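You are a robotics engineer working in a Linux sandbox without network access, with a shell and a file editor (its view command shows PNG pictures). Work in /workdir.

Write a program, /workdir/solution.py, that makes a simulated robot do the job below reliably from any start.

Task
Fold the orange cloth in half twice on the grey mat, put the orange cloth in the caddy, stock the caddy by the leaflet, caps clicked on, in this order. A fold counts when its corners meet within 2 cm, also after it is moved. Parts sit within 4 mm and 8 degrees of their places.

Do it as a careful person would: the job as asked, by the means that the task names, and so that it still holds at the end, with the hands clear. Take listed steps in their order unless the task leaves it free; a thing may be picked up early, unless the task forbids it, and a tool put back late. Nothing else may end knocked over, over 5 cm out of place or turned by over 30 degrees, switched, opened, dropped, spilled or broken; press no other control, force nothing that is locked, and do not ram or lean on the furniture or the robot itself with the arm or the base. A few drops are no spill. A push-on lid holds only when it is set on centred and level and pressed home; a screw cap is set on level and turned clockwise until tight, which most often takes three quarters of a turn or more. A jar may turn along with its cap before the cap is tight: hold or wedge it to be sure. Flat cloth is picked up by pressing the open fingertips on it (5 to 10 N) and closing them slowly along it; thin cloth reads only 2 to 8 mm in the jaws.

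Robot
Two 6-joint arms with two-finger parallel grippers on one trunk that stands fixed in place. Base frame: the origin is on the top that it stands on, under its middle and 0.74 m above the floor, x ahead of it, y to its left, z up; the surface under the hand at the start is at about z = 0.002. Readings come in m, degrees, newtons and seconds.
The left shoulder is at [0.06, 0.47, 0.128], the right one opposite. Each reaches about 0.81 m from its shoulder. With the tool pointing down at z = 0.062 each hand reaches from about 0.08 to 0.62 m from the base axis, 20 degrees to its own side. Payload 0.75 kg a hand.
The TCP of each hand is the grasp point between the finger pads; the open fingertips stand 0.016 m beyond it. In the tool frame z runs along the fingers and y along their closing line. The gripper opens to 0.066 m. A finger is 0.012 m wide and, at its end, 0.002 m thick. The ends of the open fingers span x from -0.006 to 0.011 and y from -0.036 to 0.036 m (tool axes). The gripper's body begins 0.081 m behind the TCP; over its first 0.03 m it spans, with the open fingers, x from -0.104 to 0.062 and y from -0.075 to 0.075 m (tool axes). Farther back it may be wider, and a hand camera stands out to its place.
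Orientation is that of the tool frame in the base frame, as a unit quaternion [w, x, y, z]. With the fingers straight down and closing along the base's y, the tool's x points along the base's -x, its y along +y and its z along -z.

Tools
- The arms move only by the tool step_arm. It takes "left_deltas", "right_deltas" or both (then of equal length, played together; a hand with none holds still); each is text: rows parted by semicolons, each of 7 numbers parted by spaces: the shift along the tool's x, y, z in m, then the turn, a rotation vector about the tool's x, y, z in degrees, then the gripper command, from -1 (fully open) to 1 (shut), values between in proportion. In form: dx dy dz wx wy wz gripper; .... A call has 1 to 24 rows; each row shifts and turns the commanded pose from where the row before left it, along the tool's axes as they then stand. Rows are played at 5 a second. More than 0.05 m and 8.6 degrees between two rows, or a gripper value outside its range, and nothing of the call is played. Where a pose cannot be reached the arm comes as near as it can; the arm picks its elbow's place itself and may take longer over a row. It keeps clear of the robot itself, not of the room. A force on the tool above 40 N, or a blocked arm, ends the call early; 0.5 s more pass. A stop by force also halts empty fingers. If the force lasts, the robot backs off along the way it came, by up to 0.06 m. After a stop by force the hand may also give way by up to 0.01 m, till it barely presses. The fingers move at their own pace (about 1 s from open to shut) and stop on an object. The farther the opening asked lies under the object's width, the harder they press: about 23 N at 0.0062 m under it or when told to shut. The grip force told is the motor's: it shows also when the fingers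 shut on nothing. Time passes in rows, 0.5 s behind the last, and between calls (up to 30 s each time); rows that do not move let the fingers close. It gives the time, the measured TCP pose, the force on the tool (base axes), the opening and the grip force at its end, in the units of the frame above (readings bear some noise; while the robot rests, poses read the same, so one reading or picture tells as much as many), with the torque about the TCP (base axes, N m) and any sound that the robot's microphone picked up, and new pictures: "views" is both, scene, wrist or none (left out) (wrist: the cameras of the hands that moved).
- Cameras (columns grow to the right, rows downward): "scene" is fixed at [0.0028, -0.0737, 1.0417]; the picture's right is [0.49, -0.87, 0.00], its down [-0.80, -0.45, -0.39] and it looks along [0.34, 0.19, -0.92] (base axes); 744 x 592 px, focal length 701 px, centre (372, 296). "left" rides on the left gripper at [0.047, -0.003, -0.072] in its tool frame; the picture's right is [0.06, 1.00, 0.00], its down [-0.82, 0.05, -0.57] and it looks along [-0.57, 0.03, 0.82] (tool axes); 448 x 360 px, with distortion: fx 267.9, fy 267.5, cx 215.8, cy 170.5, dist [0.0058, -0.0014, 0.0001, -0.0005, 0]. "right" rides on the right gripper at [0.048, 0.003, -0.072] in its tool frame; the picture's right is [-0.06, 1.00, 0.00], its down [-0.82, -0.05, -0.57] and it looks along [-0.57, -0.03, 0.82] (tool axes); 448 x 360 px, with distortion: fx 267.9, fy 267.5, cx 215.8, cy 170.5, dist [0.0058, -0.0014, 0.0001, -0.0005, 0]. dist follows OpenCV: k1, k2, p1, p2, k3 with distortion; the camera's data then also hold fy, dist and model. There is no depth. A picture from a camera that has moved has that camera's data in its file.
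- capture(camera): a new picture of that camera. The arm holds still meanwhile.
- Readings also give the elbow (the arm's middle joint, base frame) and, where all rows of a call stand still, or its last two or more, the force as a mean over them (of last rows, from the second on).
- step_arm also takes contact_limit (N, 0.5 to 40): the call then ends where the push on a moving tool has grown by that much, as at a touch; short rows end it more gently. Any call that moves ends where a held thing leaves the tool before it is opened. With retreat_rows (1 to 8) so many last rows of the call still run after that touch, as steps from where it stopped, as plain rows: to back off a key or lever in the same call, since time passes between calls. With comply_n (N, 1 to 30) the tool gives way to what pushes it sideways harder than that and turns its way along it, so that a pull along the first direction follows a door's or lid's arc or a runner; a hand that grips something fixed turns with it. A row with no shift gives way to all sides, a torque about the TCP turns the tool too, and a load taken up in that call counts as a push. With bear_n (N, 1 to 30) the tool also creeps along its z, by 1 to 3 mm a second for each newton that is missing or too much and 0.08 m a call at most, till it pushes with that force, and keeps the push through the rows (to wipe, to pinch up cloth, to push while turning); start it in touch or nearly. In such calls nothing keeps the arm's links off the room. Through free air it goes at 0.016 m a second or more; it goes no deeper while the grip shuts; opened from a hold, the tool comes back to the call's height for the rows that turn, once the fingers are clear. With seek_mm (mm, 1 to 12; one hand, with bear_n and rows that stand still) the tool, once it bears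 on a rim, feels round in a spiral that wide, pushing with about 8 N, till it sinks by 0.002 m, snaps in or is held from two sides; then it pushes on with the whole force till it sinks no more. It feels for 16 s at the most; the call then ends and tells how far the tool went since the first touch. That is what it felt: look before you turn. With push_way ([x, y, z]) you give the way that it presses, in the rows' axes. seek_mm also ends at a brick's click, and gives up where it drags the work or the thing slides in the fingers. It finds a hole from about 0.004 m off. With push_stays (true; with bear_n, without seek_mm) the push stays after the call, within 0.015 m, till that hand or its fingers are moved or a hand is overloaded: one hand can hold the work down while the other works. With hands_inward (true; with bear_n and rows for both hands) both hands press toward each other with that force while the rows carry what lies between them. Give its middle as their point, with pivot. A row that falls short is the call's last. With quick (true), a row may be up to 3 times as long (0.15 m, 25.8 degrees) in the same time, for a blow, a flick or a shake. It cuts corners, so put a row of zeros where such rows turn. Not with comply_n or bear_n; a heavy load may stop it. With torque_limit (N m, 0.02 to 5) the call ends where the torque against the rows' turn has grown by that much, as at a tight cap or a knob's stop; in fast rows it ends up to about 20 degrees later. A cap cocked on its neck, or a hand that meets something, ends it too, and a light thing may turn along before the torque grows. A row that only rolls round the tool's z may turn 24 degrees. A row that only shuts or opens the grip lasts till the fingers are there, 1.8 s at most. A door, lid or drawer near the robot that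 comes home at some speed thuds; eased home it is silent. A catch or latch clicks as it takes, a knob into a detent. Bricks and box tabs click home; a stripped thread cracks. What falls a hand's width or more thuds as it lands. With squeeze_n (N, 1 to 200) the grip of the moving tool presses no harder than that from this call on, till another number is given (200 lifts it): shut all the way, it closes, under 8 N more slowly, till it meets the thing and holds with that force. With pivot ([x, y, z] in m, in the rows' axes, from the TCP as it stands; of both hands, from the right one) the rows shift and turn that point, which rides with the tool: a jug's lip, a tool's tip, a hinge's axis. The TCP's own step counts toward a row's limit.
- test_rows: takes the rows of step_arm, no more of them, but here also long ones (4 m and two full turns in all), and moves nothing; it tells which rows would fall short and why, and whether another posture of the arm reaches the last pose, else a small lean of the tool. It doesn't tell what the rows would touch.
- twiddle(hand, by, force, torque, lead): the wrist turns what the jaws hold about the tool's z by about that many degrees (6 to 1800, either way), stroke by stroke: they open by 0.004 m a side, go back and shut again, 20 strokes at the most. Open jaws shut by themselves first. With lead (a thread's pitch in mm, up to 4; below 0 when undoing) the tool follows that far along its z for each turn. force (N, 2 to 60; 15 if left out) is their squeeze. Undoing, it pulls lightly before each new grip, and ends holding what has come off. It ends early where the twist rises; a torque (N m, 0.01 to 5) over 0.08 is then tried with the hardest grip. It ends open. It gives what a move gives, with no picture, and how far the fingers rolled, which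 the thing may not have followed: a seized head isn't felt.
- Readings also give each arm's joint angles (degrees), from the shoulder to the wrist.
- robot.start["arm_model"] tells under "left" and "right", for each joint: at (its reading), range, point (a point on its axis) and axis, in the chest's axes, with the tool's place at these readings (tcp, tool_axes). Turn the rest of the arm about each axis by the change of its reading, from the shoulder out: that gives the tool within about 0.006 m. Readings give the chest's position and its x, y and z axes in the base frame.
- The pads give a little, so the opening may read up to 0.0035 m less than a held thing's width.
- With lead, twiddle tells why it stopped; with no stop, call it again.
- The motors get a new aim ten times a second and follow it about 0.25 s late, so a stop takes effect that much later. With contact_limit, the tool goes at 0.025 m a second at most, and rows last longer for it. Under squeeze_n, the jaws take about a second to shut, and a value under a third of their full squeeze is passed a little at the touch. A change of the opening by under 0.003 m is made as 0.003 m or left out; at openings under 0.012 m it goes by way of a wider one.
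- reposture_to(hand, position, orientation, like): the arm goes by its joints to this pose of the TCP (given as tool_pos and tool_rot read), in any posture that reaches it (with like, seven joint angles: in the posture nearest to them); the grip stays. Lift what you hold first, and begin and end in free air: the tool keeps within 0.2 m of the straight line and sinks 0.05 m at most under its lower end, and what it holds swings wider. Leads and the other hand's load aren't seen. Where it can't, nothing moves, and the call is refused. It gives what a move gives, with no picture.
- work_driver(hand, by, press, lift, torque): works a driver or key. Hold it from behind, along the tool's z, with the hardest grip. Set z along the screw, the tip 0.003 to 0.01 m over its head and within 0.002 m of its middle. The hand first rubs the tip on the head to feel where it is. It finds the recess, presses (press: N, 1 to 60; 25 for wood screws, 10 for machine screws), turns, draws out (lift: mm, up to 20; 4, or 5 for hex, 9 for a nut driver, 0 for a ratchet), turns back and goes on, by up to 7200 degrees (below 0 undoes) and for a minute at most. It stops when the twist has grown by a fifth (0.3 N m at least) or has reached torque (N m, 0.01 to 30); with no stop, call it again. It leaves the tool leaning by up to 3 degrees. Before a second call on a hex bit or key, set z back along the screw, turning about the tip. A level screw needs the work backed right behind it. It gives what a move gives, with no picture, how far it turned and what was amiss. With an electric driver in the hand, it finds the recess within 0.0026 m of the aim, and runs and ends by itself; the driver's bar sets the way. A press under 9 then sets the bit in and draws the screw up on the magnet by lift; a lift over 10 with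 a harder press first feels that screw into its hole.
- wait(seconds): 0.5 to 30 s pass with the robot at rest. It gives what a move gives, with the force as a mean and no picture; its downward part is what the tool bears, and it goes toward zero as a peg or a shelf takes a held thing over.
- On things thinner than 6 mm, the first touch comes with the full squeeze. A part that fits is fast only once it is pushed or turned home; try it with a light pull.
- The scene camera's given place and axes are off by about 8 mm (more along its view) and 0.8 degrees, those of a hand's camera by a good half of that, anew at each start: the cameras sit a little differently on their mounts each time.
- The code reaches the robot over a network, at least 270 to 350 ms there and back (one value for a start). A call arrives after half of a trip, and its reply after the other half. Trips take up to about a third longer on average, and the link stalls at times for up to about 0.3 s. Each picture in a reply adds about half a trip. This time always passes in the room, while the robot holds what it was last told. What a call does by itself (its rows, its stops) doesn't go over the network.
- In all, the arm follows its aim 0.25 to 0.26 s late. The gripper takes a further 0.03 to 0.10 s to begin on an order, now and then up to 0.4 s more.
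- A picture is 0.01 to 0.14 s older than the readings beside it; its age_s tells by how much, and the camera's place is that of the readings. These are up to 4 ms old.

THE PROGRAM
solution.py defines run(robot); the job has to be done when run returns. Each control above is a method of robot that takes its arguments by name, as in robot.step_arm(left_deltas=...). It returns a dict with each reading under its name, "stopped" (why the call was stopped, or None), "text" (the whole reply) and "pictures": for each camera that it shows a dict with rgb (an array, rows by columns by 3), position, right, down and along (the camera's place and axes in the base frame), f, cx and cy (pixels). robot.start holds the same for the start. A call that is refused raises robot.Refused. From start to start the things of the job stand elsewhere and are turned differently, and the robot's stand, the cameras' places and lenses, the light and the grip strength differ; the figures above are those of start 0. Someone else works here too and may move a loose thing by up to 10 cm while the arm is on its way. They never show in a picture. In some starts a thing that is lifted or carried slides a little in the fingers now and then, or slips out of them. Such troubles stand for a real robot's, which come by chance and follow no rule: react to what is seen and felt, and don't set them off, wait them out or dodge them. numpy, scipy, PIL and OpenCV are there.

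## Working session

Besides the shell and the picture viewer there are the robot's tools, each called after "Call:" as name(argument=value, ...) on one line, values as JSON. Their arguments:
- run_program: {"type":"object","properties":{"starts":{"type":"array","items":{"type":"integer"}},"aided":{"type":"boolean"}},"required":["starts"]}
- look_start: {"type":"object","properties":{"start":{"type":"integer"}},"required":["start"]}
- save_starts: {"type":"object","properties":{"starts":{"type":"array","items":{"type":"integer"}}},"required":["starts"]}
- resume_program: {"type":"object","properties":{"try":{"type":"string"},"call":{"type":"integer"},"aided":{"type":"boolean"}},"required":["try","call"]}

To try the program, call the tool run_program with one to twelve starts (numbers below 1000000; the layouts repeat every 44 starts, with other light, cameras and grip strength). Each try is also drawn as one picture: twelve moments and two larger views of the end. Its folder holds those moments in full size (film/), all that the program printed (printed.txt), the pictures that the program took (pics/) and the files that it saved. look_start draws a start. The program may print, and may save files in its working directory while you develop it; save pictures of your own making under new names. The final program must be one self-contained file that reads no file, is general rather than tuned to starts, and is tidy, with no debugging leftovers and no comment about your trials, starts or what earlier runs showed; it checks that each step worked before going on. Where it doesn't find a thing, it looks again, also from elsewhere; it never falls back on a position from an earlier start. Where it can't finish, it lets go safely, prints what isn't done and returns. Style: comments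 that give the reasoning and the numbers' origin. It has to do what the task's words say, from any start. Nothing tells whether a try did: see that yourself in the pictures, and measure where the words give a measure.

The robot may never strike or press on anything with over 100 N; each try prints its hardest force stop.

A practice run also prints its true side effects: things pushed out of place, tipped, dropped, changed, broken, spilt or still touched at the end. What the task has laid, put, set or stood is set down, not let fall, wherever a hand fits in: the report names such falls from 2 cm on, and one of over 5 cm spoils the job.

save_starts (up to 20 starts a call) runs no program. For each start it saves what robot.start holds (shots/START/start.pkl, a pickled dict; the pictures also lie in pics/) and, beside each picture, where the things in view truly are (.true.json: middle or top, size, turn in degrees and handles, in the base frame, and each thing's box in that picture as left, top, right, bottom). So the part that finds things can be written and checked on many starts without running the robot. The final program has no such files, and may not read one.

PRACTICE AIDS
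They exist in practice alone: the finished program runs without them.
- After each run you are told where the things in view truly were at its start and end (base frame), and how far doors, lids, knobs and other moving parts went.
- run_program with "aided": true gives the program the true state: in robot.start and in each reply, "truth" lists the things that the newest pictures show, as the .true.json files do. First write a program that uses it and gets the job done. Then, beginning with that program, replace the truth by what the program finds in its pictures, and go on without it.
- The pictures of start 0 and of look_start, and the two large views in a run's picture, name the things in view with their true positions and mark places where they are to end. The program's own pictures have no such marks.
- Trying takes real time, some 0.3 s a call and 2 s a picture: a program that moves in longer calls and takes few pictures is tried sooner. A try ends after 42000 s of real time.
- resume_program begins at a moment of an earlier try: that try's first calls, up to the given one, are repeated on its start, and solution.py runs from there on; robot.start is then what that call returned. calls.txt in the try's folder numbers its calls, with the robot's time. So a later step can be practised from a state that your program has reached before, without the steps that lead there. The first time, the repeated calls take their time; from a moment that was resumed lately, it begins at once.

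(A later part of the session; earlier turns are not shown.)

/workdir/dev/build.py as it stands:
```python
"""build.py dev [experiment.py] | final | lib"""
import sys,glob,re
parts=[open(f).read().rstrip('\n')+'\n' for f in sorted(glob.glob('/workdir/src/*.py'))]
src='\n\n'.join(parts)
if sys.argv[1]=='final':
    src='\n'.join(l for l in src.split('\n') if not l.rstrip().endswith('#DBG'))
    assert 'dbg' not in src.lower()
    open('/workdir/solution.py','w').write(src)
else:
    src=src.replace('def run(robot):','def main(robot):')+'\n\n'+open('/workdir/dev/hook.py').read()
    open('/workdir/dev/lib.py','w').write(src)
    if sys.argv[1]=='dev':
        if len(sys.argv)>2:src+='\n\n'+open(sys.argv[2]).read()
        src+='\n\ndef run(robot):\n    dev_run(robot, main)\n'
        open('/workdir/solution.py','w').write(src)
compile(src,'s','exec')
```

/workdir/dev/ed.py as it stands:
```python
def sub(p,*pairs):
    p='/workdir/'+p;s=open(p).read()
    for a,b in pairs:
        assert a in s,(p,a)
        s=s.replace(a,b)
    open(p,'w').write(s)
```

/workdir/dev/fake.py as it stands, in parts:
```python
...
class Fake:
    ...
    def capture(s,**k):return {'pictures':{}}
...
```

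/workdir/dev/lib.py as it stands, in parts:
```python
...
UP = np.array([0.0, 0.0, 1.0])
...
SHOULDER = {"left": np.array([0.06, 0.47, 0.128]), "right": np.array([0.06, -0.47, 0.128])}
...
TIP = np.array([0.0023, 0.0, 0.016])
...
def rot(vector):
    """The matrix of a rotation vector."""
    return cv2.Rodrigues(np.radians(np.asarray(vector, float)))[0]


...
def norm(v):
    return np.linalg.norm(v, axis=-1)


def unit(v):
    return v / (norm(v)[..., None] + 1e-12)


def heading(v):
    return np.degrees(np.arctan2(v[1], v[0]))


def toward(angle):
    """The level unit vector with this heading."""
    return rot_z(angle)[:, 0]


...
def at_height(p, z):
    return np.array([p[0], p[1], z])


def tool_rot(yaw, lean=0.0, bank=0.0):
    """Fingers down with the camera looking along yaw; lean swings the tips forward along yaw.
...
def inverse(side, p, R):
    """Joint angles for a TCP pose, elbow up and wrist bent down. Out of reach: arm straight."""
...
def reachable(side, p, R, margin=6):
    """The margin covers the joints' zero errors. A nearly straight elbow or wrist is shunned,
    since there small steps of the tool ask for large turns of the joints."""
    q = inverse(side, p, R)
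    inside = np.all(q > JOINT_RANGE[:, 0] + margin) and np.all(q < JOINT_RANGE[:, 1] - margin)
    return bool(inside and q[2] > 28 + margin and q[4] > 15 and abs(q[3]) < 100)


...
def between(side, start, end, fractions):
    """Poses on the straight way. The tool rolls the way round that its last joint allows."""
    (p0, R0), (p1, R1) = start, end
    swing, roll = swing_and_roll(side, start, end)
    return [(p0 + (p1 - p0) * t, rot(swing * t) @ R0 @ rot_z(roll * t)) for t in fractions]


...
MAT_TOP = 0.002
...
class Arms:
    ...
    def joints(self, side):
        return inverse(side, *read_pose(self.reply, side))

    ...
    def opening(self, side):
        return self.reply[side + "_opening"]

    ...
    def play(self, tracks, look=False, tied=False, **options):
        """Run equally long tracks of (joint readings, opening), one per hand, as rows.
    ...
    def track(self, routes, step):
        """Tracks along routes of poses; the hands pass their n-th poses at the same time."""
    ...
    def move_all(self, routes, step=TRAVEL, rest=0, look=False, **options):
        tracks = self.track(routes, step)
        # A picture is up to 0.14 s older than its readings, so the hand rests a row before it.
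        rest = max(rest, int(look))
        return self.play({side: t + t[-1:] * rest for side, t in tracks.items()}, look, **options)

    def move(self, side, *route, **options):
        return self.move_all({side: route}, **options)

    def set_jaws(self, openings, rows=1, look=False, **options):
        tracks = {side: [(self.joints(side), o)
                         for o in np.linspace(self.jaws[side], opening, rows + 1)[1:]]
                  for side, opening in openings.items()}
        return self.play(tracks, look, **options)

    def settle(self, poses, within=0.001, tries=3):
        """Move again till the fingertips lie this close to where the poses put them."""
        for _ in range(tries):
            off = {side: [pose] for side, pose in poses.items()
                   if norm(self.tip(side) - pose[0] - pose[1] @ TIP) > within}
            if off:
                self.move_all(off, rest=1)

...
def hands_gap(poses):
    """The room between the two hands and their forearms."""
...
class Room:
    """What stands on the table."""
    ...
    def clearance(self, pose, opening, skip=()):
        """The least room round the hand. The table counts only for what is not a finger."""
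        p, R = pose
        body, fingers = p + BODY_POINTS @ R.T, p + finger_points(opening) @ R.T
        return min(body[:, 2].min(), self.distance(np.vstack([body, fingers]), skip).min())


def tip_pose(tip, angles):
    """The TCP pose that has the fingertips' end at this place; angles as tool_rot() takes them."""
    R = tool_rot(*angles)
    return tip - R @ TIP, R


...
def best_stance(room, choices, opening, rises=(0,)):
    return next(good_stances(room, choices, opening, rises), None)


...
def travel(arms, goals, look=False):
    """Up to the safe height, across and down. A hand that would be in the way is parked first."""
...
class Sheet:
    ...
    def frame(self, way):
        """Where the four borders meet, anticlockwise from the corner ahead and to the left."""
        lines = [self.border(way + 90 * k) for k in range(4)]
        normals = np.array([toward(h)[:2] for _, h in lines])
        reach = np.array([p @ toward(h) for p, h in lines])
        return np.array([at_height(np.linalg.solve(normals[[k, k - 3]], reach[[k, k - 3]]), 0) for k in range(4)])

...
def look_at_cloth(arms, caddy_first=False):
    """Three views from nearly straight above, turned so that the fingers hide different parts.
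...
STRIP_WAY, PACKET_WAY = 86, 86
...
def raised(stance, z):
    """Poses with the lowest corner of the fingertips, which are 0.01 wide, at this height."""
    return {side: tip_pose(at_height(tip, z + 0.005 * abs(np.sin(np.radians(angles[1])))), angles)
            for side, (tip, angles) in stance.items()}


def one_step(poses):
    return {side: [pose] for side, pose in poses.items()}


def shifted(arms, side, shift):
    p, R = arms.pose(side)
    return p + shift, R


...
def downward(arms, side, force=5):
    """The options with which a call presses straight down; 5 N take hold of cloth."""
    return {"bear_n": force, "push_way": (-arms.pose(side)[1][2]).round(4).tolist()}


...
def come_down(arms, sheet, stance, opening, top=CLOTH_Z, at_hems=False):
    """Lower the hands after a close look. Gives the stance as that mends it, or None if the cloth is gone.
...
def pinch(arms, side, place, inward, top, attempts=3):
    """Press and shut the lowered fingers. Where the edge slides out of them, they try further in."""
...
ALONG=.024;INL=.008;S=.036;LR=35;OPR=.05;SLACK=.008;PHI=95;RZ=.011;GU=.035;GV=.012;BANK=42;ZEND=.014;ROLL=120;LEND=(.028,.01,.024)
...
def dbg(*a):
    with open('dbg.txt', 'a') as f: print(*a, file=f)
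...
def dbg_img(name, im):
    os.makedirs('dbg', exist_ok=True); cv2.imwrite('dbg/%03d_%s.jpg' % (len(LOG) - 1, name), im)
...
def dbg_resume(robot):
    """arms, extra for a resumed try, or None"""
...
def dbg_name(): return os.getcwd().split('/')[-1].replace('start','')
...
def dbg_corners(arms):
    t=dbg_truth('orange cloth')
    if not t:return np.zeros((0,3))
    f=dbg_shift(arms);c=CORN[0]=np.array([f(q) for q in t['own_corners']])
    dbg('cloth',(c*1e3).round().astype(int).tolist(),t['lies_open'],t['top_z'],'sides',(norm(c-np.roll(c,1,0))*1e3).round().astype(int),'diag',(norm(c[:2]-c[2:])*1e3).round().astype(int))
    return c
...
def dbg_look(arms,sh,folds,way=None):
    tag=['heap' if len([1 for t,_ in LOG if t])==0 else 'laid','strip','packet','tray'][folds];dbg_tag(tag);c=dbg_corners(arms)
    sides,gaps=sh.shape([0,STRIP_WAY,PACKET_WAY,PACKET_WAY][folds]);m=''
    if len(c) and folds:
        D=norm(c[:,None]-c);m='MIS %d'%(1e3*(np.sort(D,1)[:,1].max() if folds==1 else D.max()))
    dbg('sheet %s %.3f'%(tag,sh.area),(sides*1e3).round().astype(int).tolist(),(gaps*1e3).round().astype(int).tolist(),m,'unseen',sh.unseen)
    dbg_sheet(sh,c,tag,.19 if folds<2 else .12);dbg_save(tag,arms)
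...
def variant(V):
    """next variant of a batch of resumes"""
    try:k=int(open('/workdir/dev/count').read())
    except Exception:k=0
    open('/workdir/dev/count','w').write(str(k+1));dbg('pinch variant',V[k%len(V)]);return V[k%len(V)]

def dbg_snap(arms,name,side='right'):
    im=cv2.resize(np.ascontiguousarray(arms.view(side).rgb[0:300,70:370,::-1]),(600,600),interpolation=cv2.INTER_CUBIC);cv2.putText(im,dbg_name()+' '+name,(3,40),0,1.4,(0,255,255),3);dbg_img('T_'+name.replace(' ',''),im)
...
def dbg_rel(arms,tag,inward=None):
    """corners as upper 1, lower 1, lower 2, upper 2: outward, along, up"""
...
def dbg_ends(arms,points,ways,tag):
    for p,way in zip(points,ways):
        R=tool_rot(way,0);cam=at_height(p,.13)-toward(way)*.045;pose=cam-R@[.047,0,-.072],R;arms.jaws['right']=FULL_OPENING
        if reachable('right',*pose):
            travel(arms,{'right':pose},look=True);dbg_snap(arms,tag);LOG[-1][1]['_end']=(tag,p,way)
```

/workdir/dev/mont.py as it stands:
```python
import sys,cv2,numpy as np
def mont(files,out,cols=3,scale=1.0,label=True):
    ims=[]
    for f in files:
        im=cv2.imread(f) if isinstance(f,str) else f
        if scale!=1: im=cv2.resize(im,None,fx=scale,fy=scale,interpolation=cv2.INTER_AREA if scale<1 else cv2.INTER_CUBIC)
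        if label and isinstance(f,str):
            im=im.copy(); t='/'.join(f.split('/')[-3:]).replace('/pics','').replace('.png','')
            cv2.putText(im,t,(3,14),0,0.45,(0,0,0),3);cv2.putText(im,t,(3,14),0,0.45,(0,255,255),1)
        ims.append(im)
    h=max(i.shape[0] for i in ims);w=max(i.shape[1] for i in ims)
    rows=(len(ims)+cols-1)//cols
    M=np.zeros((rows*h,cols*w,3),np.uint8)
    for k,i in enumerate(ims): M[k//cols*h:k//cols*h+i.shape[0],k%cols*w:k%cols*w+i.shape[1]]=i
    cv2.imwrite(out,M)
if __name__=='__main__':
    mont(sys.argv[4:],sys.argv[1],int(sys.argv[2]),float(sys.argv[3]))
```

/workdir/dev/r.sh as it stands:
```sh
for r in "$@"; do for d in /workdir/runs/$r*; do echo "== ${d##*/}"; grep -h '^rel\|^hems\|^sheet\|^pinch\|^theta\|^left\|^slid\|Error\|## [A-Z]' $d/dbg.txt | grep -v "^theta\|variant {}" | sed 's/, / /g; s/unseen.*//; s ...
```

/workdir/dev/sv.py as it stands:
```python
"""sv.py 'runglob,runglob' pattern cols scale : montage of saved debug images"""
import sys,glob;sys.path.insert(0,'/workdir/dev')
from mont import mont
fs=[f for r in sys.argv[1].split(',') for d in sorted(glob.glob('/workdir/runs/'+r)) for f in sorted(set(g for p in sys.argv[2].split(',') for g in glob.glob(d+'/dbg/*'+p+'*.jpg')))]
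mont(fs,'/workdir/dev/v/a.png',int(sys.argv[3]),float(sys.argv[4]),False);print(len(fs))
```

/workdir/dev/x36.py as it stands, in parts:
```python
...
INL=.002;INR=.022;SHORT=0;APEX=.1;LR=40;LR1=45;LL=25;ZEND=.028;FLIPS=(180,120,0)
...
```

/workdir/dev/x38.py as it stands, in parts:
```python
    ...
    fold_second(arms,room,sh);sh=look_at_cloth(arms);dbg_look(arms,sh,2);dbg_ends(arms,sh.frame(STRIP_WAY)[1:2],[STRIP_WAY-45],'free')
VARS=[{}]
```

Call:
resume_program(try="065_start6", call=101, aided=true)

```text
start 6: the program ran to its end; ended at 495 s after 59 calls; force stops 0; side effects: none; picture: runs/092_start6/film.png
truly, at the start (base frame, m): orange cloth middle [0.42, -0.181, 0.022], its own corners [[0.317, -0.161, 0.005], [0.371, -0.217, 0.003], [0.516, -0.263, 0.003], [0.473, -0.078, 0.012]], 29% lying open; grey mat top [0.375, -0.145, 0.002], turned -90.0 degrees; caddy top [0.446, 0.2, 0.004], turned -90.0 degrees; white spray bottle middle [0.336, 0.458, 0.048], turned -20.0 degrees; red air blower middle [0.099, 0.003, 0.059], turned 16.0 degrees; yellow swab tube middle [0.244, 0.17, 0.039], turned -6.0 degrees; green putty pot middle [0.26, 0.397, 0.022], turned -80.0 degrees; blue bottle cap middle [0.395, 0.348, 0.015], turned -147.0 degrees; black tube cap middle [0.32, 0.375, 0.009], turned 156.0 degrees; green pot lid middle [0.157, 0.254, 0.008], turned 107.0 degrees; teal cleaning caddy middle [0.415, 0.2, 0.017], turned -90.0 degrees; leaflet middle [0.644, 0.285, 0.133], turned -90.0 degrees
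truly, at the end (base frame, m): orange cloth middle [0.24, -0.033, 0.015], its own corners [[0.208, -0.098, 0.01], [0.219, -0.101, 0.006], [0.195, -0.073, 0.036], [0.212, -0.084, 0.03]], 18% lying open; grey mat top [0.375, -0.145, 0.002], turned -90.0 degrees; caddy top [0.446, 0.2, 0.004], turned -90.0 degrees; white spray bottle middle [0.336, 0.458, 0.048], turned -20.0 degrees; red air blower middle [0.099, 0.003, 0.059], turned 16.0 degrees; yellow swab tube middle [0.245, 0.171, 0.039], turned -4.0 degrees; green putty pot middle [0.26, 0.397, 0.022], turned -80.0 degrees; blue bottle cap middle [0.395, 0.348, 0.015], turned -147.0 degrees; black tube cap middle [0.32, 0.375, 0.009], turned 156.0 degrees; green pot lid middle [0.157, 0.254, 0.008], turned 107.0 degrees; teal cleaning caddy middle [0.415, 0.2, 0.017], turned -90.0 degrees; leaflet middle [0.644, 0.285, 0.133], turned -90.0 degrees; blue data lead middle [0.427, -0.453, 0.002]; red data plug middle [0.209, -0.545, 0.004], turned 90.0 degrees
```

```bash
cd /workdir; bash dev/r.sh 090 091 092; python dev/sv.py '090*,091*,092*' S_,T_ 7 .36
```

```text
== 090_start3
pinch left 0.002 | pinch right 0.0022 | sheet strip 0.531 [140 283 148 282] [1 2 10 1] MIS 9 
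start [[2 132 3] [-3 139 3] [3 -139 3] [3 -142 8]]
pinch left 0.002 | L shut [[-6 141 5] [-5 141 3] [-8 -133 3] [-9 -133 8]]
wall [[-4 131 29] [-4 142 8] [-8 -133 3] [-8 -132 8]]
pinch 0.002 0.0025 | shut [[-3 131 33] [-1 141 9] [-9 -133 3] [0 -125 8]]
low [[-27 -145 33] [-13 -134 28] [-8 -134 3] [-1 -125 7]]
pinch [0.002 0.0025] | laid [[-15 -181 6] [5 -168 6] [-8 -134 3] [0 -125 7]]
sheet packet 0.274 [133 141 149 159] [2 14 4 10] MIS 58 
== 091_start1
pinch left 0.0023 | pinch right 0.0023 | sheet strip 0.535 [142 283 146 283] [2 3 5 1] MIS 8 
start [[1 134 13] [-3 139 8] [3 -139 3] [2 -141 8]]
pinch left 0.0 | pinch left 0.0036 | L shut [[-4 147 13] [-2 143 8] [-12 -133 3] [-11 -128 8]]
wall [[-11 134 36] [-6 140 21] [-12 -133 3] [-11 -128 8]]
pinch 0.002 0.0023 | shut [[-4 131 32] [0 136 16] [-12 -133 3] [-6 -122 7]]
low [[-27 -145 37] [-14 -139 33] [-11 -134 3] [-7 -123 4]]
pinch [0.002 0.0023] | laid [[-24 -100 27] [-13 -89 12] [-11 -134 3] [-7 -124 5]]
sheet packet 0.222 [135 117 152 120] [1 7 4 14] MIS 45 
== 092_start6
pinch left 0.002 | pinch right 0.0023 | sheet strip 0.535 [139 286 148 283] [2 3 6 1] MIS 15 
start [[7 144 11] [-2 135 3] [2 -135 9] [3 -131 9]]
pinch left 0.0035 | L shut [[-3 151 11] [-3 135 3] [-1 -132 11] [0 -124 9]]
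wall [[8 133 34] [-6 136 5] [-1 -132 11] [0 -125 8]]
pinch 0.002 0.0023 | shut [[0 136 28] [-6 135 2] [-1 -131 11] [3 -120 6]]
low [[-27 -136 32] [-10 -119 25] [-1 -130 10] [2 -121 4]]
pinch [0.002 0.0023] | laid [[-25 -146 36] [-15 -128 30] [-1 -132 10] [2 -121 6]]
sheet packet 0.210 [145 84 146 125] [1 4 4 7] MIS 47 
21
```

View /workdir/dev/v/a.png

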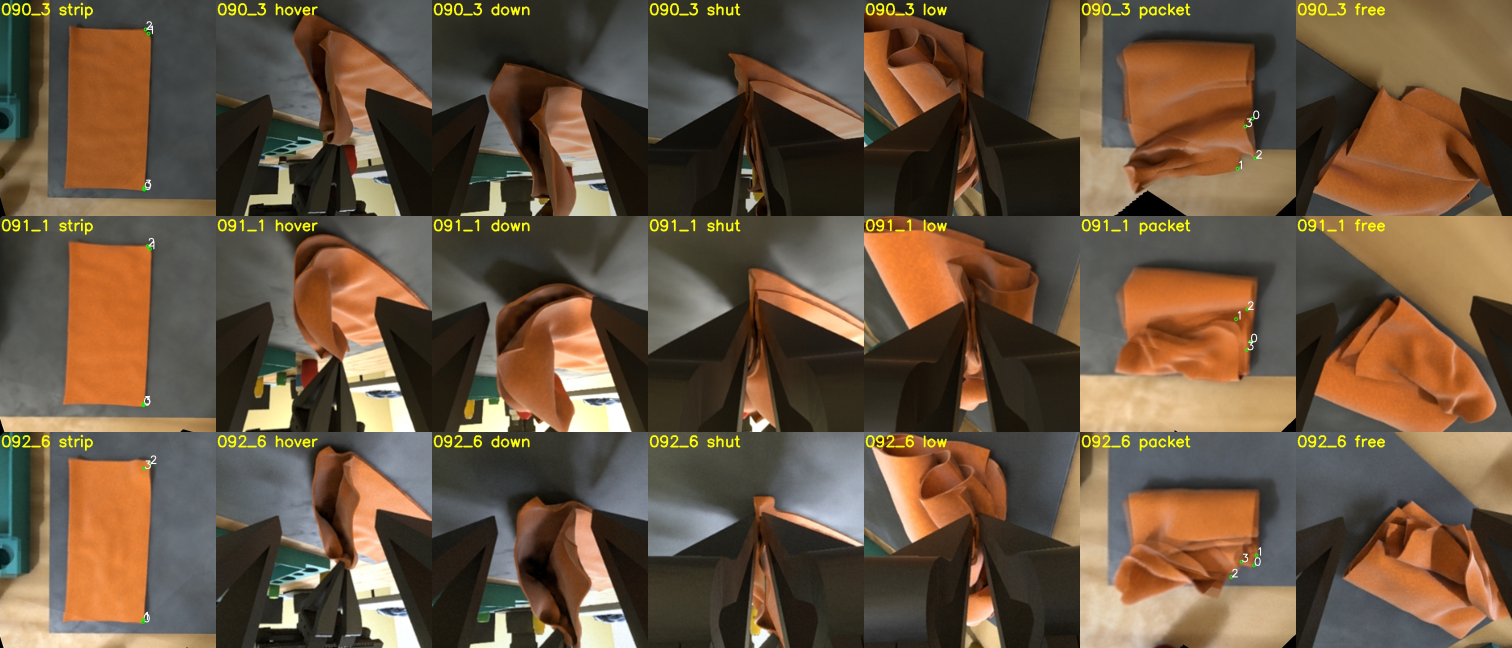

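```bash
cd /workdir; ls runs/09[012]*/state_strip*; cat > dev/x39.py <<'E'
def scene(arms,tag,at,half=70):
    r=arms.robot.capture(camera='scene');P=r['pictures']['scene']
    m=at-P['position'];u=int(P['cx']+P['f']*(m@P['right'])/(m@P['along']));v=int(P['cy']+P['f']*(m@P['down'])/(m@P['along']))
    im=np.pad(P['rgb'][...,::-1],((200,200),(200,200),(0,0)))[v+200-half:v+200+half,u+200-half:u+200+half];im=cv2.resize(np.ascontiguousarray(im),(600,600),interpolation=cv2.INTER_CUBIC)
    cv2.putText(im,dbg_name()+' '+tag,(3,40),0,1.4,(0,255,255),3);dbg_img('T_'+tag,im)
def tilted(tip,yaw,way,angle):
    R=rot(toward(way-90)*angle)@tool_rot(yaw);return tip-R@TIP,R
def wall(arms,room,sh):
    f=sh.frame(STRIP_WAY)+UP*MAT_TOP
    ce,oe,os_,cs=f if SENSE>0 else f[::-1]
    a=unit(oe-os_+ce-cs);b=unit(ce-oe+cs-os_);d,n=unit(a+b),unit(b-a);dbg_rel(arms,'start',heading(b));cs=cs-b*BULGE;hb=heading(-b)
    if GRIP=='cross':
        tip=cs+a*ALONG-b*(INL-W/2);yaw=heading(a) if SENSE>0 else heading(a)+180
        ch=[(0,tip,(yaw,lean,0)) for lean in range(-40,41,5)]
    else:
        tip=cs-n*INL;ch=[(0,tip,(heading(-n)+(180 if SENSE>0 else 0),lean,0)) for lean in range(-40,41,5)]
    L=best_stance(room,{'left':ch},W,(0,.05));dbg('pinch plan',L['left'][1])
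    R={'right':(os_+d*S,(heading(d),LR,0))}
    arms.jaws['right']=OPR;travel(arms,raised(R,.19))
    come_down(arms,sh,L,W,.005 if GRIP=='cross' else MAT_TOP);dbg_snap(arms,'Ldown','left')
    if GRIP=='cross':
        t0=arms.tip('left');q=arms.joints('left');tr=arms.track({'left':[shifted(arms,'left',-b*SYNC)]},SYNC/3+1e-5)['left']
        arms.play({'left':[(q,W)]*5},squeeze_n=200,**downward(arms,'left',FORCE));t1=arms.tip('left')
        tr=arms.track({'left':[shifted(arms,'left',-b*SYNC)]},SYNC/4+1e-5)['left']
        arms.play({'left':[(j,o) for (j,_),o in zip(tr,np.r_[W,np.linspace(W,.013,len(tr))[1:]])]},**downward(arms,'left',FORCE));t2=arms.tip('left')
        arms.play({'left':[(arms.joints('left'),0)]},squeeze_n=20,**downward(arms,'left',FORCE))
        dbg('pinch moved',*[((t-tip)@np.array([a,b,UP]).T*1e3).round() for t in(t0,t1,t2,arms.tip('left'))],arms.opening('left'))
    else:pinch(arms,'left',L['left'],heading(-n),MAT_TOP,1)
    dbg_snap(arms,'Lshut','left');dbg_rel(arms,'L shut')
    yaw,lean,_=L['left'][1];P=cs+a*ALONG-b*INL if GRIP=='cross' else tip;foot=os_+d*((P-os_)@d);r=norm(at_height(P-foot,0))-SLACK
    Y=lambda s:yaw+SENSE*TURN*s
    route=[tip_pose(at_height(arms.tip('left'),.018),L['left'][1])];top=tilted(foot,Y(WS),hb+15*SENSE,LW)
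    for t,(_,Rr) in zip(np.linspace(25,PHI,5),between('left',route[0],top,np.linspace(.2,1,5))):route.append((foot+n*r*np.cos(np.radians(t))+UP*(r*np.sin(np.radians(t))+.004)-Rr@TIP,Rr))
    arms.move('left',*route,step=.01,tied=True,rest=1);dbg_rel(arms,'wall')
    arms.move_all(one_step(raised({'right':(R['right'][0]-d*.03,R['right'][1])},.07)),look=True);dbg_snap(arms,'hover')
    arms.move_all(one_step(raised(R,RZ+.01)),step=.01);arms.move_all(one_step(raised(R,RZ)),step=.01,rest=1);arms.settle(raised(R,RZ),.0015);dbg_snap(arms,'down')
    arms.set_jaws({'right':0},squeeze_n=20);dbg('pinch',arms.opening('left'),arms.opening('right'));dbg_rel(arms,'shut')
    rr=[tip_pose(at_height(oe+b*GU-a*back,z),(heading(b),tilt,-SENSE*BANK*s)) for back,z,tilt,s in((.2,.06,28,-.25),(.15,.1,22,0),(.1,.1,LEANR+5,.35),(.05,.065,LEANR,.85),(GV+.004,.03,LEANR,1),(GV,ZEND,LEANR,1))]
    ll=[tilted(at_height(ce-a*back-b*LEND[1],z),Y(WS+(1-WS)*s),hb+SENSE*(15-45*s),LW+(LE-LW)*s) for back,z,s in((.19,.09,.1),(.14,.1,.35),(.1,.095,.6),(.055,.06,.85),(LEND[0]+.007,.035,1),(LEND[0],LEND[2],1))]
    dbg('pinch plan',[int(reachable(s,*p)) for s,r in(('left',ll),('right',rr)) for p in r],[int(1e3*min(room.clearance(p,0) for p in r)) for r in(ll,rr)],[int(1e3*hands_gap({'left':p,'right':q})) for p,q in zip(ll,rr)],[int(inverse('left',*p)[5]) for p in(route[0],top,ll[-1])]);dbg('rel')
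    arms.move_all({'left':ll,'right':rr},step=.012,tied=True,rest=1);dbg_rel(arms,'low');dbg_snap(arms,'low');dbg('pinch',[arms.opening(s) for s in SHOULDER])
    arms.set_jaws({'left':.026,'right':.012},rows=2)
    arms.move_all({'right':[shifted(arms,'right',a*.03),shifted(arms,'right',a*.03+UP*.04)],'left':[shifted(arms,'left',UP*.02),shifted(arms,'left',UP*.05)]},step=.01);dbg_rel(arms,'laid')
    return oe,heading(b-a)
def main(robot):
    globals().update(variant(VARS))
    arms,e=dbg_resume(robot);room=Room(arms.world)
    sh=look_at_cloth(arms);dbg_corners(arms)
    p,way=wall(arms,room,sh)
    sh=look_at_cloth(arms);dbg_look(arms,sh,2);dbg_ends(arms,[p],[way],'free')
SENSE=1;GRIP='cross';BULGE=.004;W=.026;SYNC=.014;FORCE=3;ALONG=.01;INL=.013;S=.036;LR=35;OPR=.05;SLACK=.008;PHI=95;RZ=.011;GU=.035;GV=.012;BANK=42;ZEND=.014;LEANR=10
TURN=160;WS=.25;LW=30;LE=35;LEND=(.012,.014,.022)
VARS=[dict(),dict(SENSE=-1,GRIP='wedge',W=.046,INL=.016,BANK=30,LEANR=22)]
E
rm -f dev/count; python dev/build.py dev dev/x39.py
```

```text
runs/090_start3/state_strip_83.pkl
runs/091_start1/state_strip_103.pkl
runs/092_start6/state_strip_125.pkl
```

Call:
resume_program(try="090_start3", call=83, aided=true)

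```text
start 3: the program ran to its end; ended at 344 s after 35 calls; force stops 0; side effects: none; picture: runs/093_start3/film.png
truly, at the start (base frame, m): orange cloth middle [0.403, -0.126, 0.019], its own corners [[0.294, -0.099, 0.003], [0.356, -0.157, 0.003], [0.468, -0.224, 0.005], [0.468, -0.012, 0.004]], 37% lying open; grey mat top [0.375, -0.145, 0.002], turned -90.0 degrees; caddy top [0.446, 0.2, 0.004], turned -90.0 degrees; white spray bottle middle [0.4, 0.433, 0.048], turned 146.0 degrees; red air blower middle [0.142, 0.165, 0.059], turned -32.0 degrees; yellow swab tube middle [0.227, 0.153, 0.039], turned -153.0 degrees; green putty pot middle [0.025, 0.302, 0.022], turned -145.0 degrees; blue bottle cap middle [0.314, 0.337, 0.015], turned 52.0 degrees; black tube cap middle [0.206, 0.402, 0.009], turned -45.0 degrees; green pot lid middle [0.246, 0.295, 0.008], turned -62.0 degrees; teal cleaning caddy middle [0.415, 0.2, 0.017], turned -90.0 degrees; leaflet middle [0.644, 0.285, 0.133], turned -90.0 degrees
truly, at the end (base frame, m): orange cloth middle [0.298, -0.048, 0.009], its own corners [[0.205, -0.108, 0.007], [0.361, -0.095, 0.026], [0.375, -0.082, 0.023], [0.205, -0.105, 0.003]], 29% lying open; grey mat top [0.375, -0.145, 0.002], turned -90.0 degrees; caddy top [0.446, 0.2, 0.004], turned -90.0 degrees; white spray bottle middle [0.4, 0.433, 0.048], turned 146.0 degrees; red air blower middle [0.142, 0.165, 0.059], turned -32.0 degrees; yellow swab tube middle [0.227, 0.153, 0.039], turned -153.0 degrees; green putty pot middle [0.025, 0.302, 0.022], turned -145.0 degrees; blue bottle cap middle [0.314, 0.337, 0.015], turned 52.0 degrees; black tube cap middle [0.206, 0.402, 0.009], turned -45.0 degrees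; green pot lid middle [0.246, 0.295, 0.008], turned -62.0 degrees; teal cleaning caddy middle [0.415, 0.2, 0.017], turned -90.0 degrees; leaflet middle [0.644, 0.285, 0.133], turned -90.0 degrees; blue data lead middle [0.427, -0.453, 0.002]
```

Call:
resume_program(try="090_start3", call=83, aided=true)

```text
start 3: the program ran to its end; ended at 359 s after 37 calls; force stops 0; side effects: none; picture: runs/094_start3/film.png
truly, at the start (base frame, m): orange cloth middle [0.403, -0.126, 0.019], its own corners [[0.294, -0.099, 0.003], [0.356, -0.157, 0.003], [0.468, -0.224, 0.005], [0.468, -0.012, 0.004]], 37% lying open; grey mat top [0.375, -0.145, 0.002], turned -90.0 degrees; caddy top [0.446, 0.2, 0.004], turned -90.0 degrees; white spray bottle middle [0.4, 0.433, 0.048], turned 146.0 degrees; red air blower middle [0.142, 0.165, 0.059], turned -32.0 degrees; yellow swab tube middle [0.227, 0.153, 0.039], turned -153.0 degrees; green putty pot middle [0.025, 0.302, 0.022], turned -145.0 degrees; blue bottle cap middle [0.314, 0.337, 0.015], turned 52.0 degrees; black tube cap middle [0.206, 0.402, 0.009], turned -45.0 degrees; green pot lid middle [0.246, 0.295, 0.008], turned -62.0 degrees; teal cleaning caddy middle [0.415, 0.2, 0.017], turned -90.0 degrees; leaflet middle [0.644, 0.285, 0.133], turned -90.0 degrees
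truly, at the end (base frame, m): orange cloth middle [0.436, -0.034, 0.012], its own corners [[0.471, -0.085, 0.037], [0.464, -0.103, 0.003], [0.477, -0.099, 0.003], [0.475, -0.081, 0.024]], 21% lying open; grey mat top [0.375, -0.145, 0.002], turned -90.0 degrees; caddy top [0.446, 0.2, 0.004], turned -90.0 degrees; white spray bottle middle [0.4, 0.433, 0.048], turned 146.0 degrees; red air blower middle [0.142, 0.165, 0.059], turned -32.0 degrees; yellow swab tube middle [0.227, 0.153, 0.039], turned -153.0 degrees; green putty pot middle [0.025, 0.302, 0.022], turned -145.0 degrees; blue bottle cap middle [0.314, 0.337, 0.015], turned 52.0 degrees; black tube cap middle [0.206, 0.402, 0.009], turned -45.0 degrees; green pot lid middle [0.246, 0.295, 0.008], turned -62.0 degrees; teal cleaning caddy middle [0.415, 0.2, 0.017], turned -90.0 degrees; blue data lead middle [0.427, -0.453, 0.002]; leaflet middle [0.644, 0.285, 0.133], turned -90.0 degrees
```

```bash
cd /workdir; sed -i 's/cut -c1-200/cut -c1-330/' dev/r.sh; bash dev/r.sh 093 094; python dev/sv.py '093*,094*' S_,T_ 7 .36
```

```text
== 093_start3
start [[2 132 3] [-3 139 3] [3 -139 3] [3 -142 8]]
pinch plan (np.float64(178.3650374743528) -30 0) | pinch moved [-0. -0. 9.] [-1. -2. 5.] [ -3. -12. 5.] [ -4. -12. 5.] 0.0022 | L shut [[2 132 3] [-3 139 4] [2 -138 3] [2 -142 8]]
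wall [[-2 130 8] [-4 137 14] [2 -138 3] [2 -142 8]]
pinch 0.0022 0.0025 | shut [[-4 131 8] [-5 136 10] [2 -138 3] [5 -138 7]]
pinch plan [1 1 1 1 1 1 1 1 1 1 1 1] [30 30] [31 -6 12 23 47 46] [114 100 -5] | rel
## GAP -8
low [[2 -15 122] [3 -14 119] [2 -138 3] [5 -138 7]]
pinch [0.002 0.0025] | ## GAP -7
## GAP 4
laid [[-11 17 26] [-24 31 23] [2 -138 3] [5 -138 7]]
sheet packet 0.299 [143 174 147 139] [1 2 8 1] MIS 172 
== 094_start3
pinch variant {'SENSE': -1 'GRIP': 'wedge' 'W': 0.046 'INL': 0.016 'BANK': 30 'LEANR': 22} | start [[2 132 3] [-3 139 3] [3 -139 3] [3 -142 8]]
pinch plan (np.float64(-46.35443978398162) 0 0) | pinch left 0.0034 | L shut [[-6 125 3] [-8 135 3] [-15 -141 3] [-12 -150 5]]
wall [[-7 124 3] [-9 134 3] [-7 -136 27] [-3 -141 32]]
pinch 0.0034 0.0025 | shut [[-5 121 3] [-9 133 3] [-9 -129 25] [0 -137 30]]
pinch plan [1 1 1 1 0 0 1 1 1 1 0 0] [10 43] [20 10 37 50 59 57] [-23 47 174] | rel
low [[-5 121 3] [-9 133 3] [-32 129 30] [-38 132 34]]
pinch [0.0031 0.0025] | laid [[-5 120 3] [-9 133 3] [-27 131 24] [-23 127 37]]
sheet packet 0.219 [148 147 154 102] [7 5 42 1] MIS 39 
14
```

View /workdir/dev/v/a.png

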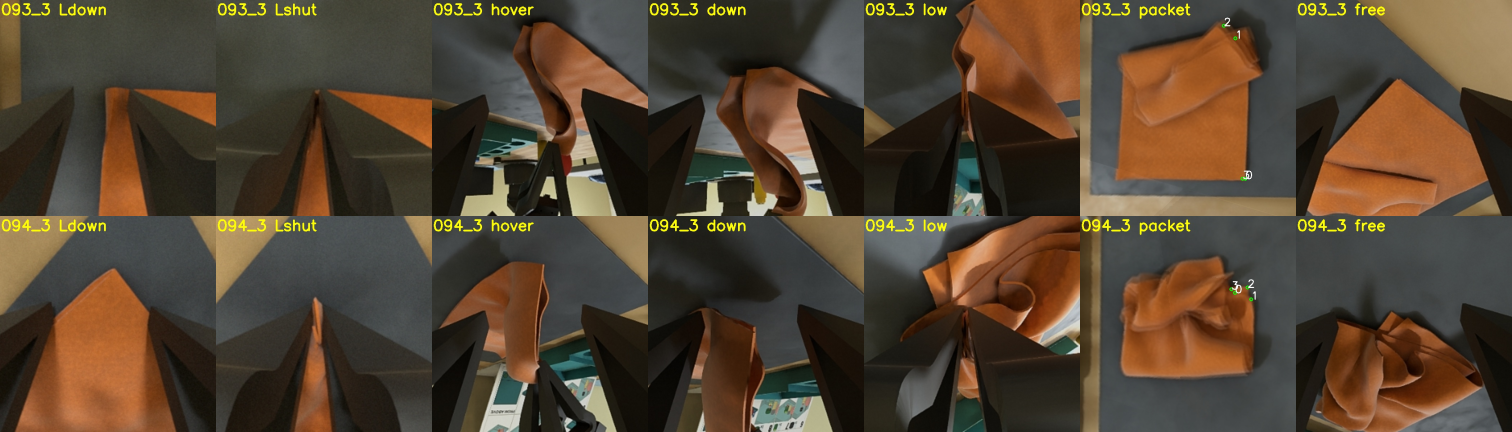

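```bash
cd /workdir; python - <<'E'
import sys;sys.path.insert(0,'dev')
from ed import sub
sub('dev/x39.py',("((.2,.06,28,-.25),(.15,.1,22,0),(.1,.1,LEANR+5,.35),(.05,.065,LEANR,.85)","((.2,.06,33,-.25),(.15,.1,30,0),(.1,.1,26,.35),(.05,.065,LEANR+5,.85)"),
("VARS=[dict(),dict(SENSE=-1,GRIP='wedge',W=.046,INL=.016,BANK=30,LEANR=22)]","VARS=[dict(LW=38,LE=38),dict(TURN=0,LW=35,LE=35)]"),(";dbg_snap(arms,'Ldown','left')",""),("dbg_snap(arms,'Lshut','left');",""),("L['left'][1])\n    R=","np.round(L['left'][1]))\n    R="))
E
rm -f dev/count; python dev/build.py dev dev/x39.py
```

```text
(no output)
```

Call:
resume_program(try="090_start3", call=83, aided=true)

```text
start 3: the program ran to its end; ended at 351 s after 37 calls; force stops 0; side effects: none; picture: runs/095_start3/film.png
truly, at the start (base frame, m): orange cloth middle [0.403, -0.126, 0.019], its own corners [[0.294, -0.099, 0.003], [0.356, -0.157, 0.003], [0.468, -0.224, 0.005], [0.468, -0.012, 0.004]], 37% lying open; grey mat top [0.375, -0.145, 0.002], turned -90.0 degrees; caddy top [0.446, 0.2, 0.004], turned -90.0 degrees; white spray bottle middle [0.4, 0.433, 0.048], turned 146.0 degrees; red air blower middle [0.142, 0.165, 0.059], turned -32.0 degrees; yellow swab tube middle [0.227, 0.153, 0.039], turned -153.0 degrees; green putty pot middle [0.025, 0.302, 0.022], turned -145.0 degrees; blue bottle cap middle [0.314, 0.337, 0.015], turned 52.0 degrees; black tube cap middle [0.206, 0.402, 0.009], turned -45.0 degrees; green pot lid middle [0.246, 0.295, 0.008], turned -62.0 degrees; teal cleaning caddy middle [0.415, 0.2, 0.017], turned -90.0 degrees; leaflet middle [0.644, 0.285, 0.133], turned -90.0 degrees
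truly, at the end (base frame, m): orange cloth middle [0.251, -0.043, 0.011], its own corners [[0.207, -0.109, 0.006], [0.184, -0.095, 0.012], [0.187, -0.097, 0.014], [0.207, -0.106, 0.003]], 22% lying open; grey mat top [0.375, -0.145, 0.002], turned -90.0 degrees; caddy top [0.446, 0.2, 0.004], turned -90.0 degrees; white spray bottle middle [0.4, 0.433, 0.048], turned 146.0 degrees; red air blower middle [0.142, 0.165, 0.059], turned -32.0 degrees; yellow swab tube middle [0.227, 0.153, 0.039], turned -153.0 degrees; green putty pot middle [0.025, 0.302, 0.022], turned -145.0 degrees; blue bottle cap middle [0.314, 0.337, 0.015], turned 52.0 degrees; black tube cap middle [0.206, 0.402, 0.009], turned -45.0 degrees; green pot lid middle [0.246, 0.295, 0.008], turned -62.0 degrees; teal cleaning caddy middle [0.415, 0.2, 0.017], turned -90.0 degrees; leaflet middle [0.644, 0.285, 0.133], turned -90.0 degrees; blue data lead middle [0.427, -0.453, 0.002]
```

Call:
resume_program(try="090_start3", call=83, aided=true)

```text
start 3: the program ran to its end; ended at 354 s after 38 calls; force stops 0; side effects: none; picture: runs/096_start3/film.png
truly, at the start (base frame, m): orange cloth middle [0.403, -0.126, 0.019], its own corners [[0.294, -0.099, 0.003], [0.356, -0.157, 0.003], [0.468, -0.224, 0.005], [0.468, -0.012, 0.004]], 37% lying open; grey mat top [0.375, -0.145, 0.002], turned -90.0 degrees; caddy top [0.446, 0.2, 0.004], turned -90.0 degrees; white spray bottle middle [0.4, 0.433, 0.048], turned 146.0 degrees; red air blower middle [0.142, 0.165, 0.059], turned -32.0 degrees; yellow swab tube middle [0.227, 0.153, 0.039], turned -153.0 degrees; green putty pot middle [0.025, 0.302, 0.022], turned -145.0 degrees; blue bottle cap middle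 [0.314, 0.337, 0.015], turned 52.0 degrees; black tube cap middle [0.206, 0.402, 0.009], turned -45.0 degrees; green pot lid middle [0.246, 0.295, 0.008], turned -62.0 degrees; teal cleaning caddy middle [0.415, 0.2, 0.017], turned -90.0 degrees; leaflet middle [0.644, 0.285, 0.133], turned -90.0 degrees
truly, at the end (base frame, m): orange cloth middle [0.251, -0.042, 0.006], its own corners [[0.205, -0.107, 0.005], [0.179, -0.103, 0.01], [0.181, -0.107, 0.013], [0.207, -0.106, 0.003]], 28% lying open; grey mat top [0.375, -0.145, 0.002], turned -90.0 degrees; caddy top [0.446, 0.2, 0.004], turned -90.0 degrees; white spray bottle middle [0.4, 0.433, 0.048], turned 146.0 degrees; red air blower middle [0.142, 0.165, 0.059], turned -32.0 degrees; yellow swab tube middle [0.227, 0.153, 0.039], turned -153.0 degrees; green putty pot middle [0.025, 0.302, 0.022], turned -145.0 degrees; blue bottle cap middle [0.314, 0.337, 0.015], turned 52.0 degrees; black tube cap middle [0.206, 0.402, 0.009], turned -45.0 degrees; green pot lid middle [0.246, 0.295, 0.008], turned -62.0 degrees; teal cleaning caddy middle [0.415, 0.2, 0.017], turned -90.0 degrees; leaflet middle [0.644, 0.285, 0.133], turned -90.0 degrees; blue data lead middle [0.427, -0.453, 0.002]
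```

```bash
cd /workdir; bash dev/r.sh 095 096; python dev/sv.py '095*,096*' S_,T_ 5 .45
```

```text
== 095_start3
pinch variant {'LW': 38 'LE': 38} | start [[2 132 3] [-3 139 3] [3 -139 3] [3 -142 8]]
pinch plan [178. -30. 0.] | pinch moved [ 0. -0. 8.] [-1. -3. 5.] [ -3. -12. 6.] [ -5. -12. 5.] 0.0022 | L shut [[2 132 3] [-4 139 4] [2 -138 3] [2 -141 8]]
wall [[-1 132 7] [-4 137 13] [2 -138 3] [2 -141 8]]
pinch 0.0022 0.0025 | shut [[-5 132 7] [-7 138 11] [3 -136 3] [7 -135 7]]
pinch plan [1 1 1 1 1 1 1 1 1 1 1 1] [23 30] [60 24 43 40 50 49] [115 114 0] | rel
low [[-8 -134 26] [-5 -132 25] [3 -136 3] [6 -135 7]]
pinch [0.0022 0.0025] | laid [[-7 -160 12] [-5 -157 14] [3 -136 3] [6 -136 6]]
sheet packet 0.242 [142 139 142 125] [1 14 9 2] MIS 27 
== 096_start3
pinch variant {'TURN': 0 'LW': 35 'LE': 35} | start [[2 132 3] [-3 139 3] [3 -139 3] [3 -142 8]]
pinch plan [178. -30. 0.] | pinch moved [-0. -1. 11.] [-1. -2. 5.] [ -4. -13. 5.] [ -5. -12. 5.] 0.002 | L shut [[2 132 3] [-3 139 4] [2 -138 3] [2 -141 8]]
wall [[-1 131 8] [-3 137 13] [2 -138 3] [2 -141 8]]
pinch 0.002 0.0025 | shut [[-5 132 9] [-5 137 11] [3 -136 3] [6 -135 8]]
pinch plan [1 1 1 1 1 1 1 1 1 1 1 1] [35 30] [47 42 33 50 39 39] [115 148 154] | rel
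low [[-5 -133 21] [-3 -132 24] [3 -136 3] [4 -137 6]]
pinch [0.002 0.0025] | laid [[1 -165 10] [5 -162 13] [3 -136 3] [4 -138 5]]
sheet packet 0.284 [136 148 146 161] [1 4 5 3] MIS 29 
10
```

View /workdir/dev/v/a.png

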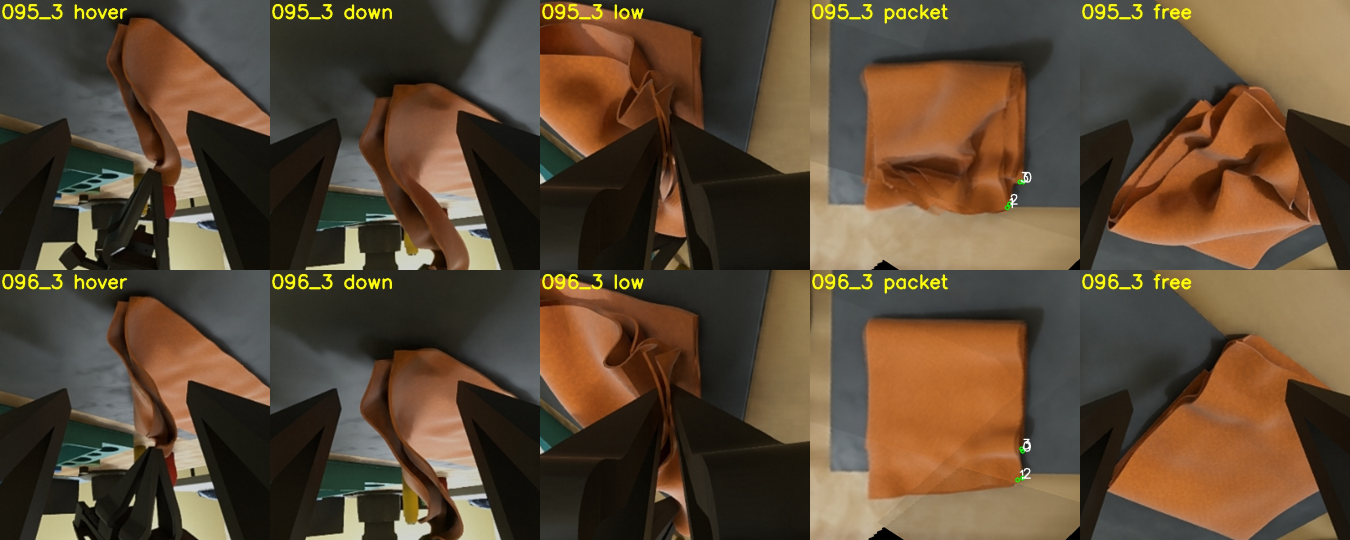

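```bash
cd /workdir; python - <<'E'
import sys;sys.path.insert(0,'dev')
from ed import sub
sub('dev/x39.py',("((.2,.06,33,-.25),(.15,.1,30,0),(.1,.1,26,.35),(.05,.065,LEANR+5,.85),(GV+.004,.03,LEANR,1)","((.21,.06,30,-.25),(.16,.088,25,0),(.115,.085,20,.35),(.07,.055,LEANR+3,.85),(GV+.005,.028,LEANR,1)"),
("VARS=[dict(LW=38,LE=38),dict(TURN=0,LW=35,LE=35)]","VARS=[{}]"),("TURN=160;WS=.25;LW=30;LE=35;LEND=(.012,.014,.022)","TURN=0;WS=.25;LW=35;LE=35;LEND=(.016,.014,.022)"),("GV=.012","GV=.035"),
("'right':.012},rows=2)","'right':.012},rows=2);dbg_rel(arms,'open')"),("dbg_rel(arms,'L shut')",""),(";dbg_rel(arms,'wall')",""))
E
sed -i 's/grep -v "^theta\\|variant {}"/grep -v "^theta\\|variant {}\\|pinch plan\\|^rel$"/' dev/r.sh; rm -f dev/count; python dev/build.py dev dev/x39.py
```

```text
(no output)
```

Call:
resume_program(try="090_start3", call=83, aided=true)

```text
start 3: the program ran to its end; ended at 354 s after 38 calls; force stops 0; side effects: none; picture: runs/097_start3/film.png
truly, at the start (base frame, m): orange cloth middle [0.403, -0.126, 0.019], its own corners [[0.294, -0.099, 0.003], [0.356, -0.157, 0.003], [0.468, -0.224, 0.005], [0.468, -0.012, 0.004]], 37% lying open; grey mat top [0.375, -0.145, 0.002], turned -90.0 degrees; caddy top [0.446, 0.2, 0.004], turned -90.0 degrees; white spray bottle middle [0.4, 0.433, 0.048], turned 146.0 degrees; red air blower middle [0.142, 0.165, 0.059], turned -32.0 degrees; yellow swab tube middle [0.227, 0.153, 0.039], turned -153.0 degrees; green putty pot middle [0.025, 0.302, 0.022], turned -145.0 degrees; blue bottle cap middle [0.314, 0.337, 0.015], turned 52.0 degrees; black tube cap middle [0.206, 0.402, 0.009], turned -45.0 degrees; green pot lid middle [0.246, 0.295, 0.008], turned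 -62.0 degrees; teal cleaning caddy middle [0.415, 0.2, 0.017], turned -90.0 degrees; leaflet middle [0.644, 0.285, 0.133], turned -90.0 degrees
truly, at the end (base frame, m): orange cloth middle [0.255, -0.041, 0.007], its own corners [[0.204, -0.106, 0.005], [0.185, -0.106, 0.011], [0.195, -0.103, 0.011], [0.205, -0.106, 0.003]], 27% lying open; grey mat top [0.375, -0.145, 0.002], turned -90.0 degrees; caddy top [0.446, 0.2, 0.004], turned -90.0 degrees; white spray bottle middle [0.4, 0.433, 0.048], turned 146.0 degrees; red air blower middle [0.142, 0.165, 0.059], turned -32.0 degrees; yellow swab tube middle [0.227, 0.153, 0.039], turned -153.0 degrees; green putty pot middle [0.025, 0.302, 0.022], turned -145.0 degrees; blue bottle cap middle [0.314, 0.337, 0.015], turned 52.0 degrees; black tube cap middle [0.206, 0.402, 0.009], turned -45.0 degrees; green pot lid middle [0.246, 0.295, 0.008], turned -62.0 degrees; teal cleaning caddy middle [0.415, 0.2, 0.017], turned -90.0 degrees; leaflet middle [0.644, 0.285, 0.133], turned -90.0 degrees; blue data lead middle [0.427, -0.453, 0.002]
```

Call:
resume_program(try="091_start1", call=103, aided=true)

```text
start 1: the program ran to its end; ended at 419 s after 35 calls; force stops 0; side effects: none; picture: runs/098_start1/film.png
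truly, at the start (base frame, m): orange cloth middle [0.406, -0.093, 0.021], its own corners [[0.305, -0.051, 0.013], [0.358, -0.102, 0.003], [0.484, -0.205, 0.005], [0.478, 0.008, 0.005]], 36% lying open; caddy top [0.422, 0.25, 0.005], turned 178.0 degrees; white spray bottle middle [0.216, 0.284, 0.048], turned -82.0 degrees; red air blower middle [0.239, 0.215, 0.059], turned -22.0 degrees; yellow swab tube middle [0.275, 0.441, 0.039], turned 132.0 degrees; green putty pot middle [0.213, 0.407, 0.022], turned -35.0 degrees; blue bottle cap middle [0.427, 0.448, 0.015], turned 16.0 degrees; black tube cap middle [0.36, 0.459, 0.009], turned 120.0 degrees; green pot lid middle [0.258, 0.507, 0.008], turned -57.0 degrees; blue data plug middle [0.403, -0.445, 0.004], turned 90.0 degrees; yellow data plug middle [0.354, -0.445, 0.004], turned 90.0 degrees; blue data plug middle [0.451, -0.445, 0.004], turned 90.0 degrees; yellow data plug middle [0.306, -0.445, 0.004], turned 90.0 degrees; blue data lead middle [0.427, -0.353, 0.002]; yellow data lead middle [0.33, -0.353, 0.002]; disk test rig middle [0.325, -0.66, 0.056], turned -90.0 degrees
truly, at the end (base frame, m): orange cloth middle [0.259, -0.041, 0.008], its own corners [[0.211, -0.109, 0.006], [0.192, -0.103, 0.003], [0.205, -0.106, 0.012], [0.211, -0.108, 0.003]], 28% lying open; grey mat top [0.375, -0.045, 0.002], turned -90.0 degrees; caddy top [0.422, 0.25, 0.005], turned 178.0 degrees; white spray bottle middle [0.216, 0.284, 0.048], turned -82.0 degrees; red air blower middle [0.239, 0.215, 0.059], turned -22.0 degrees; yellow swab tube middle [0.275, 0.441, 0.039], turned 132.0 degrees; green putty pot middle [0.213, 0.407, 0.022], turned -35.0 degrees; blue bottle cap middle [0.427, 0.448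, 0.015], turned 16.0 degrees; black tube cap middle [0.36, 0.459, 0.009], turned 120.0 degrees; green pot lid middle [0.258, 0.507, 0.008], turned -57.0 degrees; red data lead middle [0.233, -0.353, 0.002]; yellow data lead middle [0.33, -0.353, 0.002]; teal cleaning caddy middle [0.423, 0.281, 0.018], turned 178.0 degrees; blue data lead middle [0.427, -0.353, 0.002]; yellow data plug middle [0.306, -0.445, 0.004], turned 90.0 degrees; yellow data plug middle [0.354, -0.445, 0.004], turned 90.0 degrees
```

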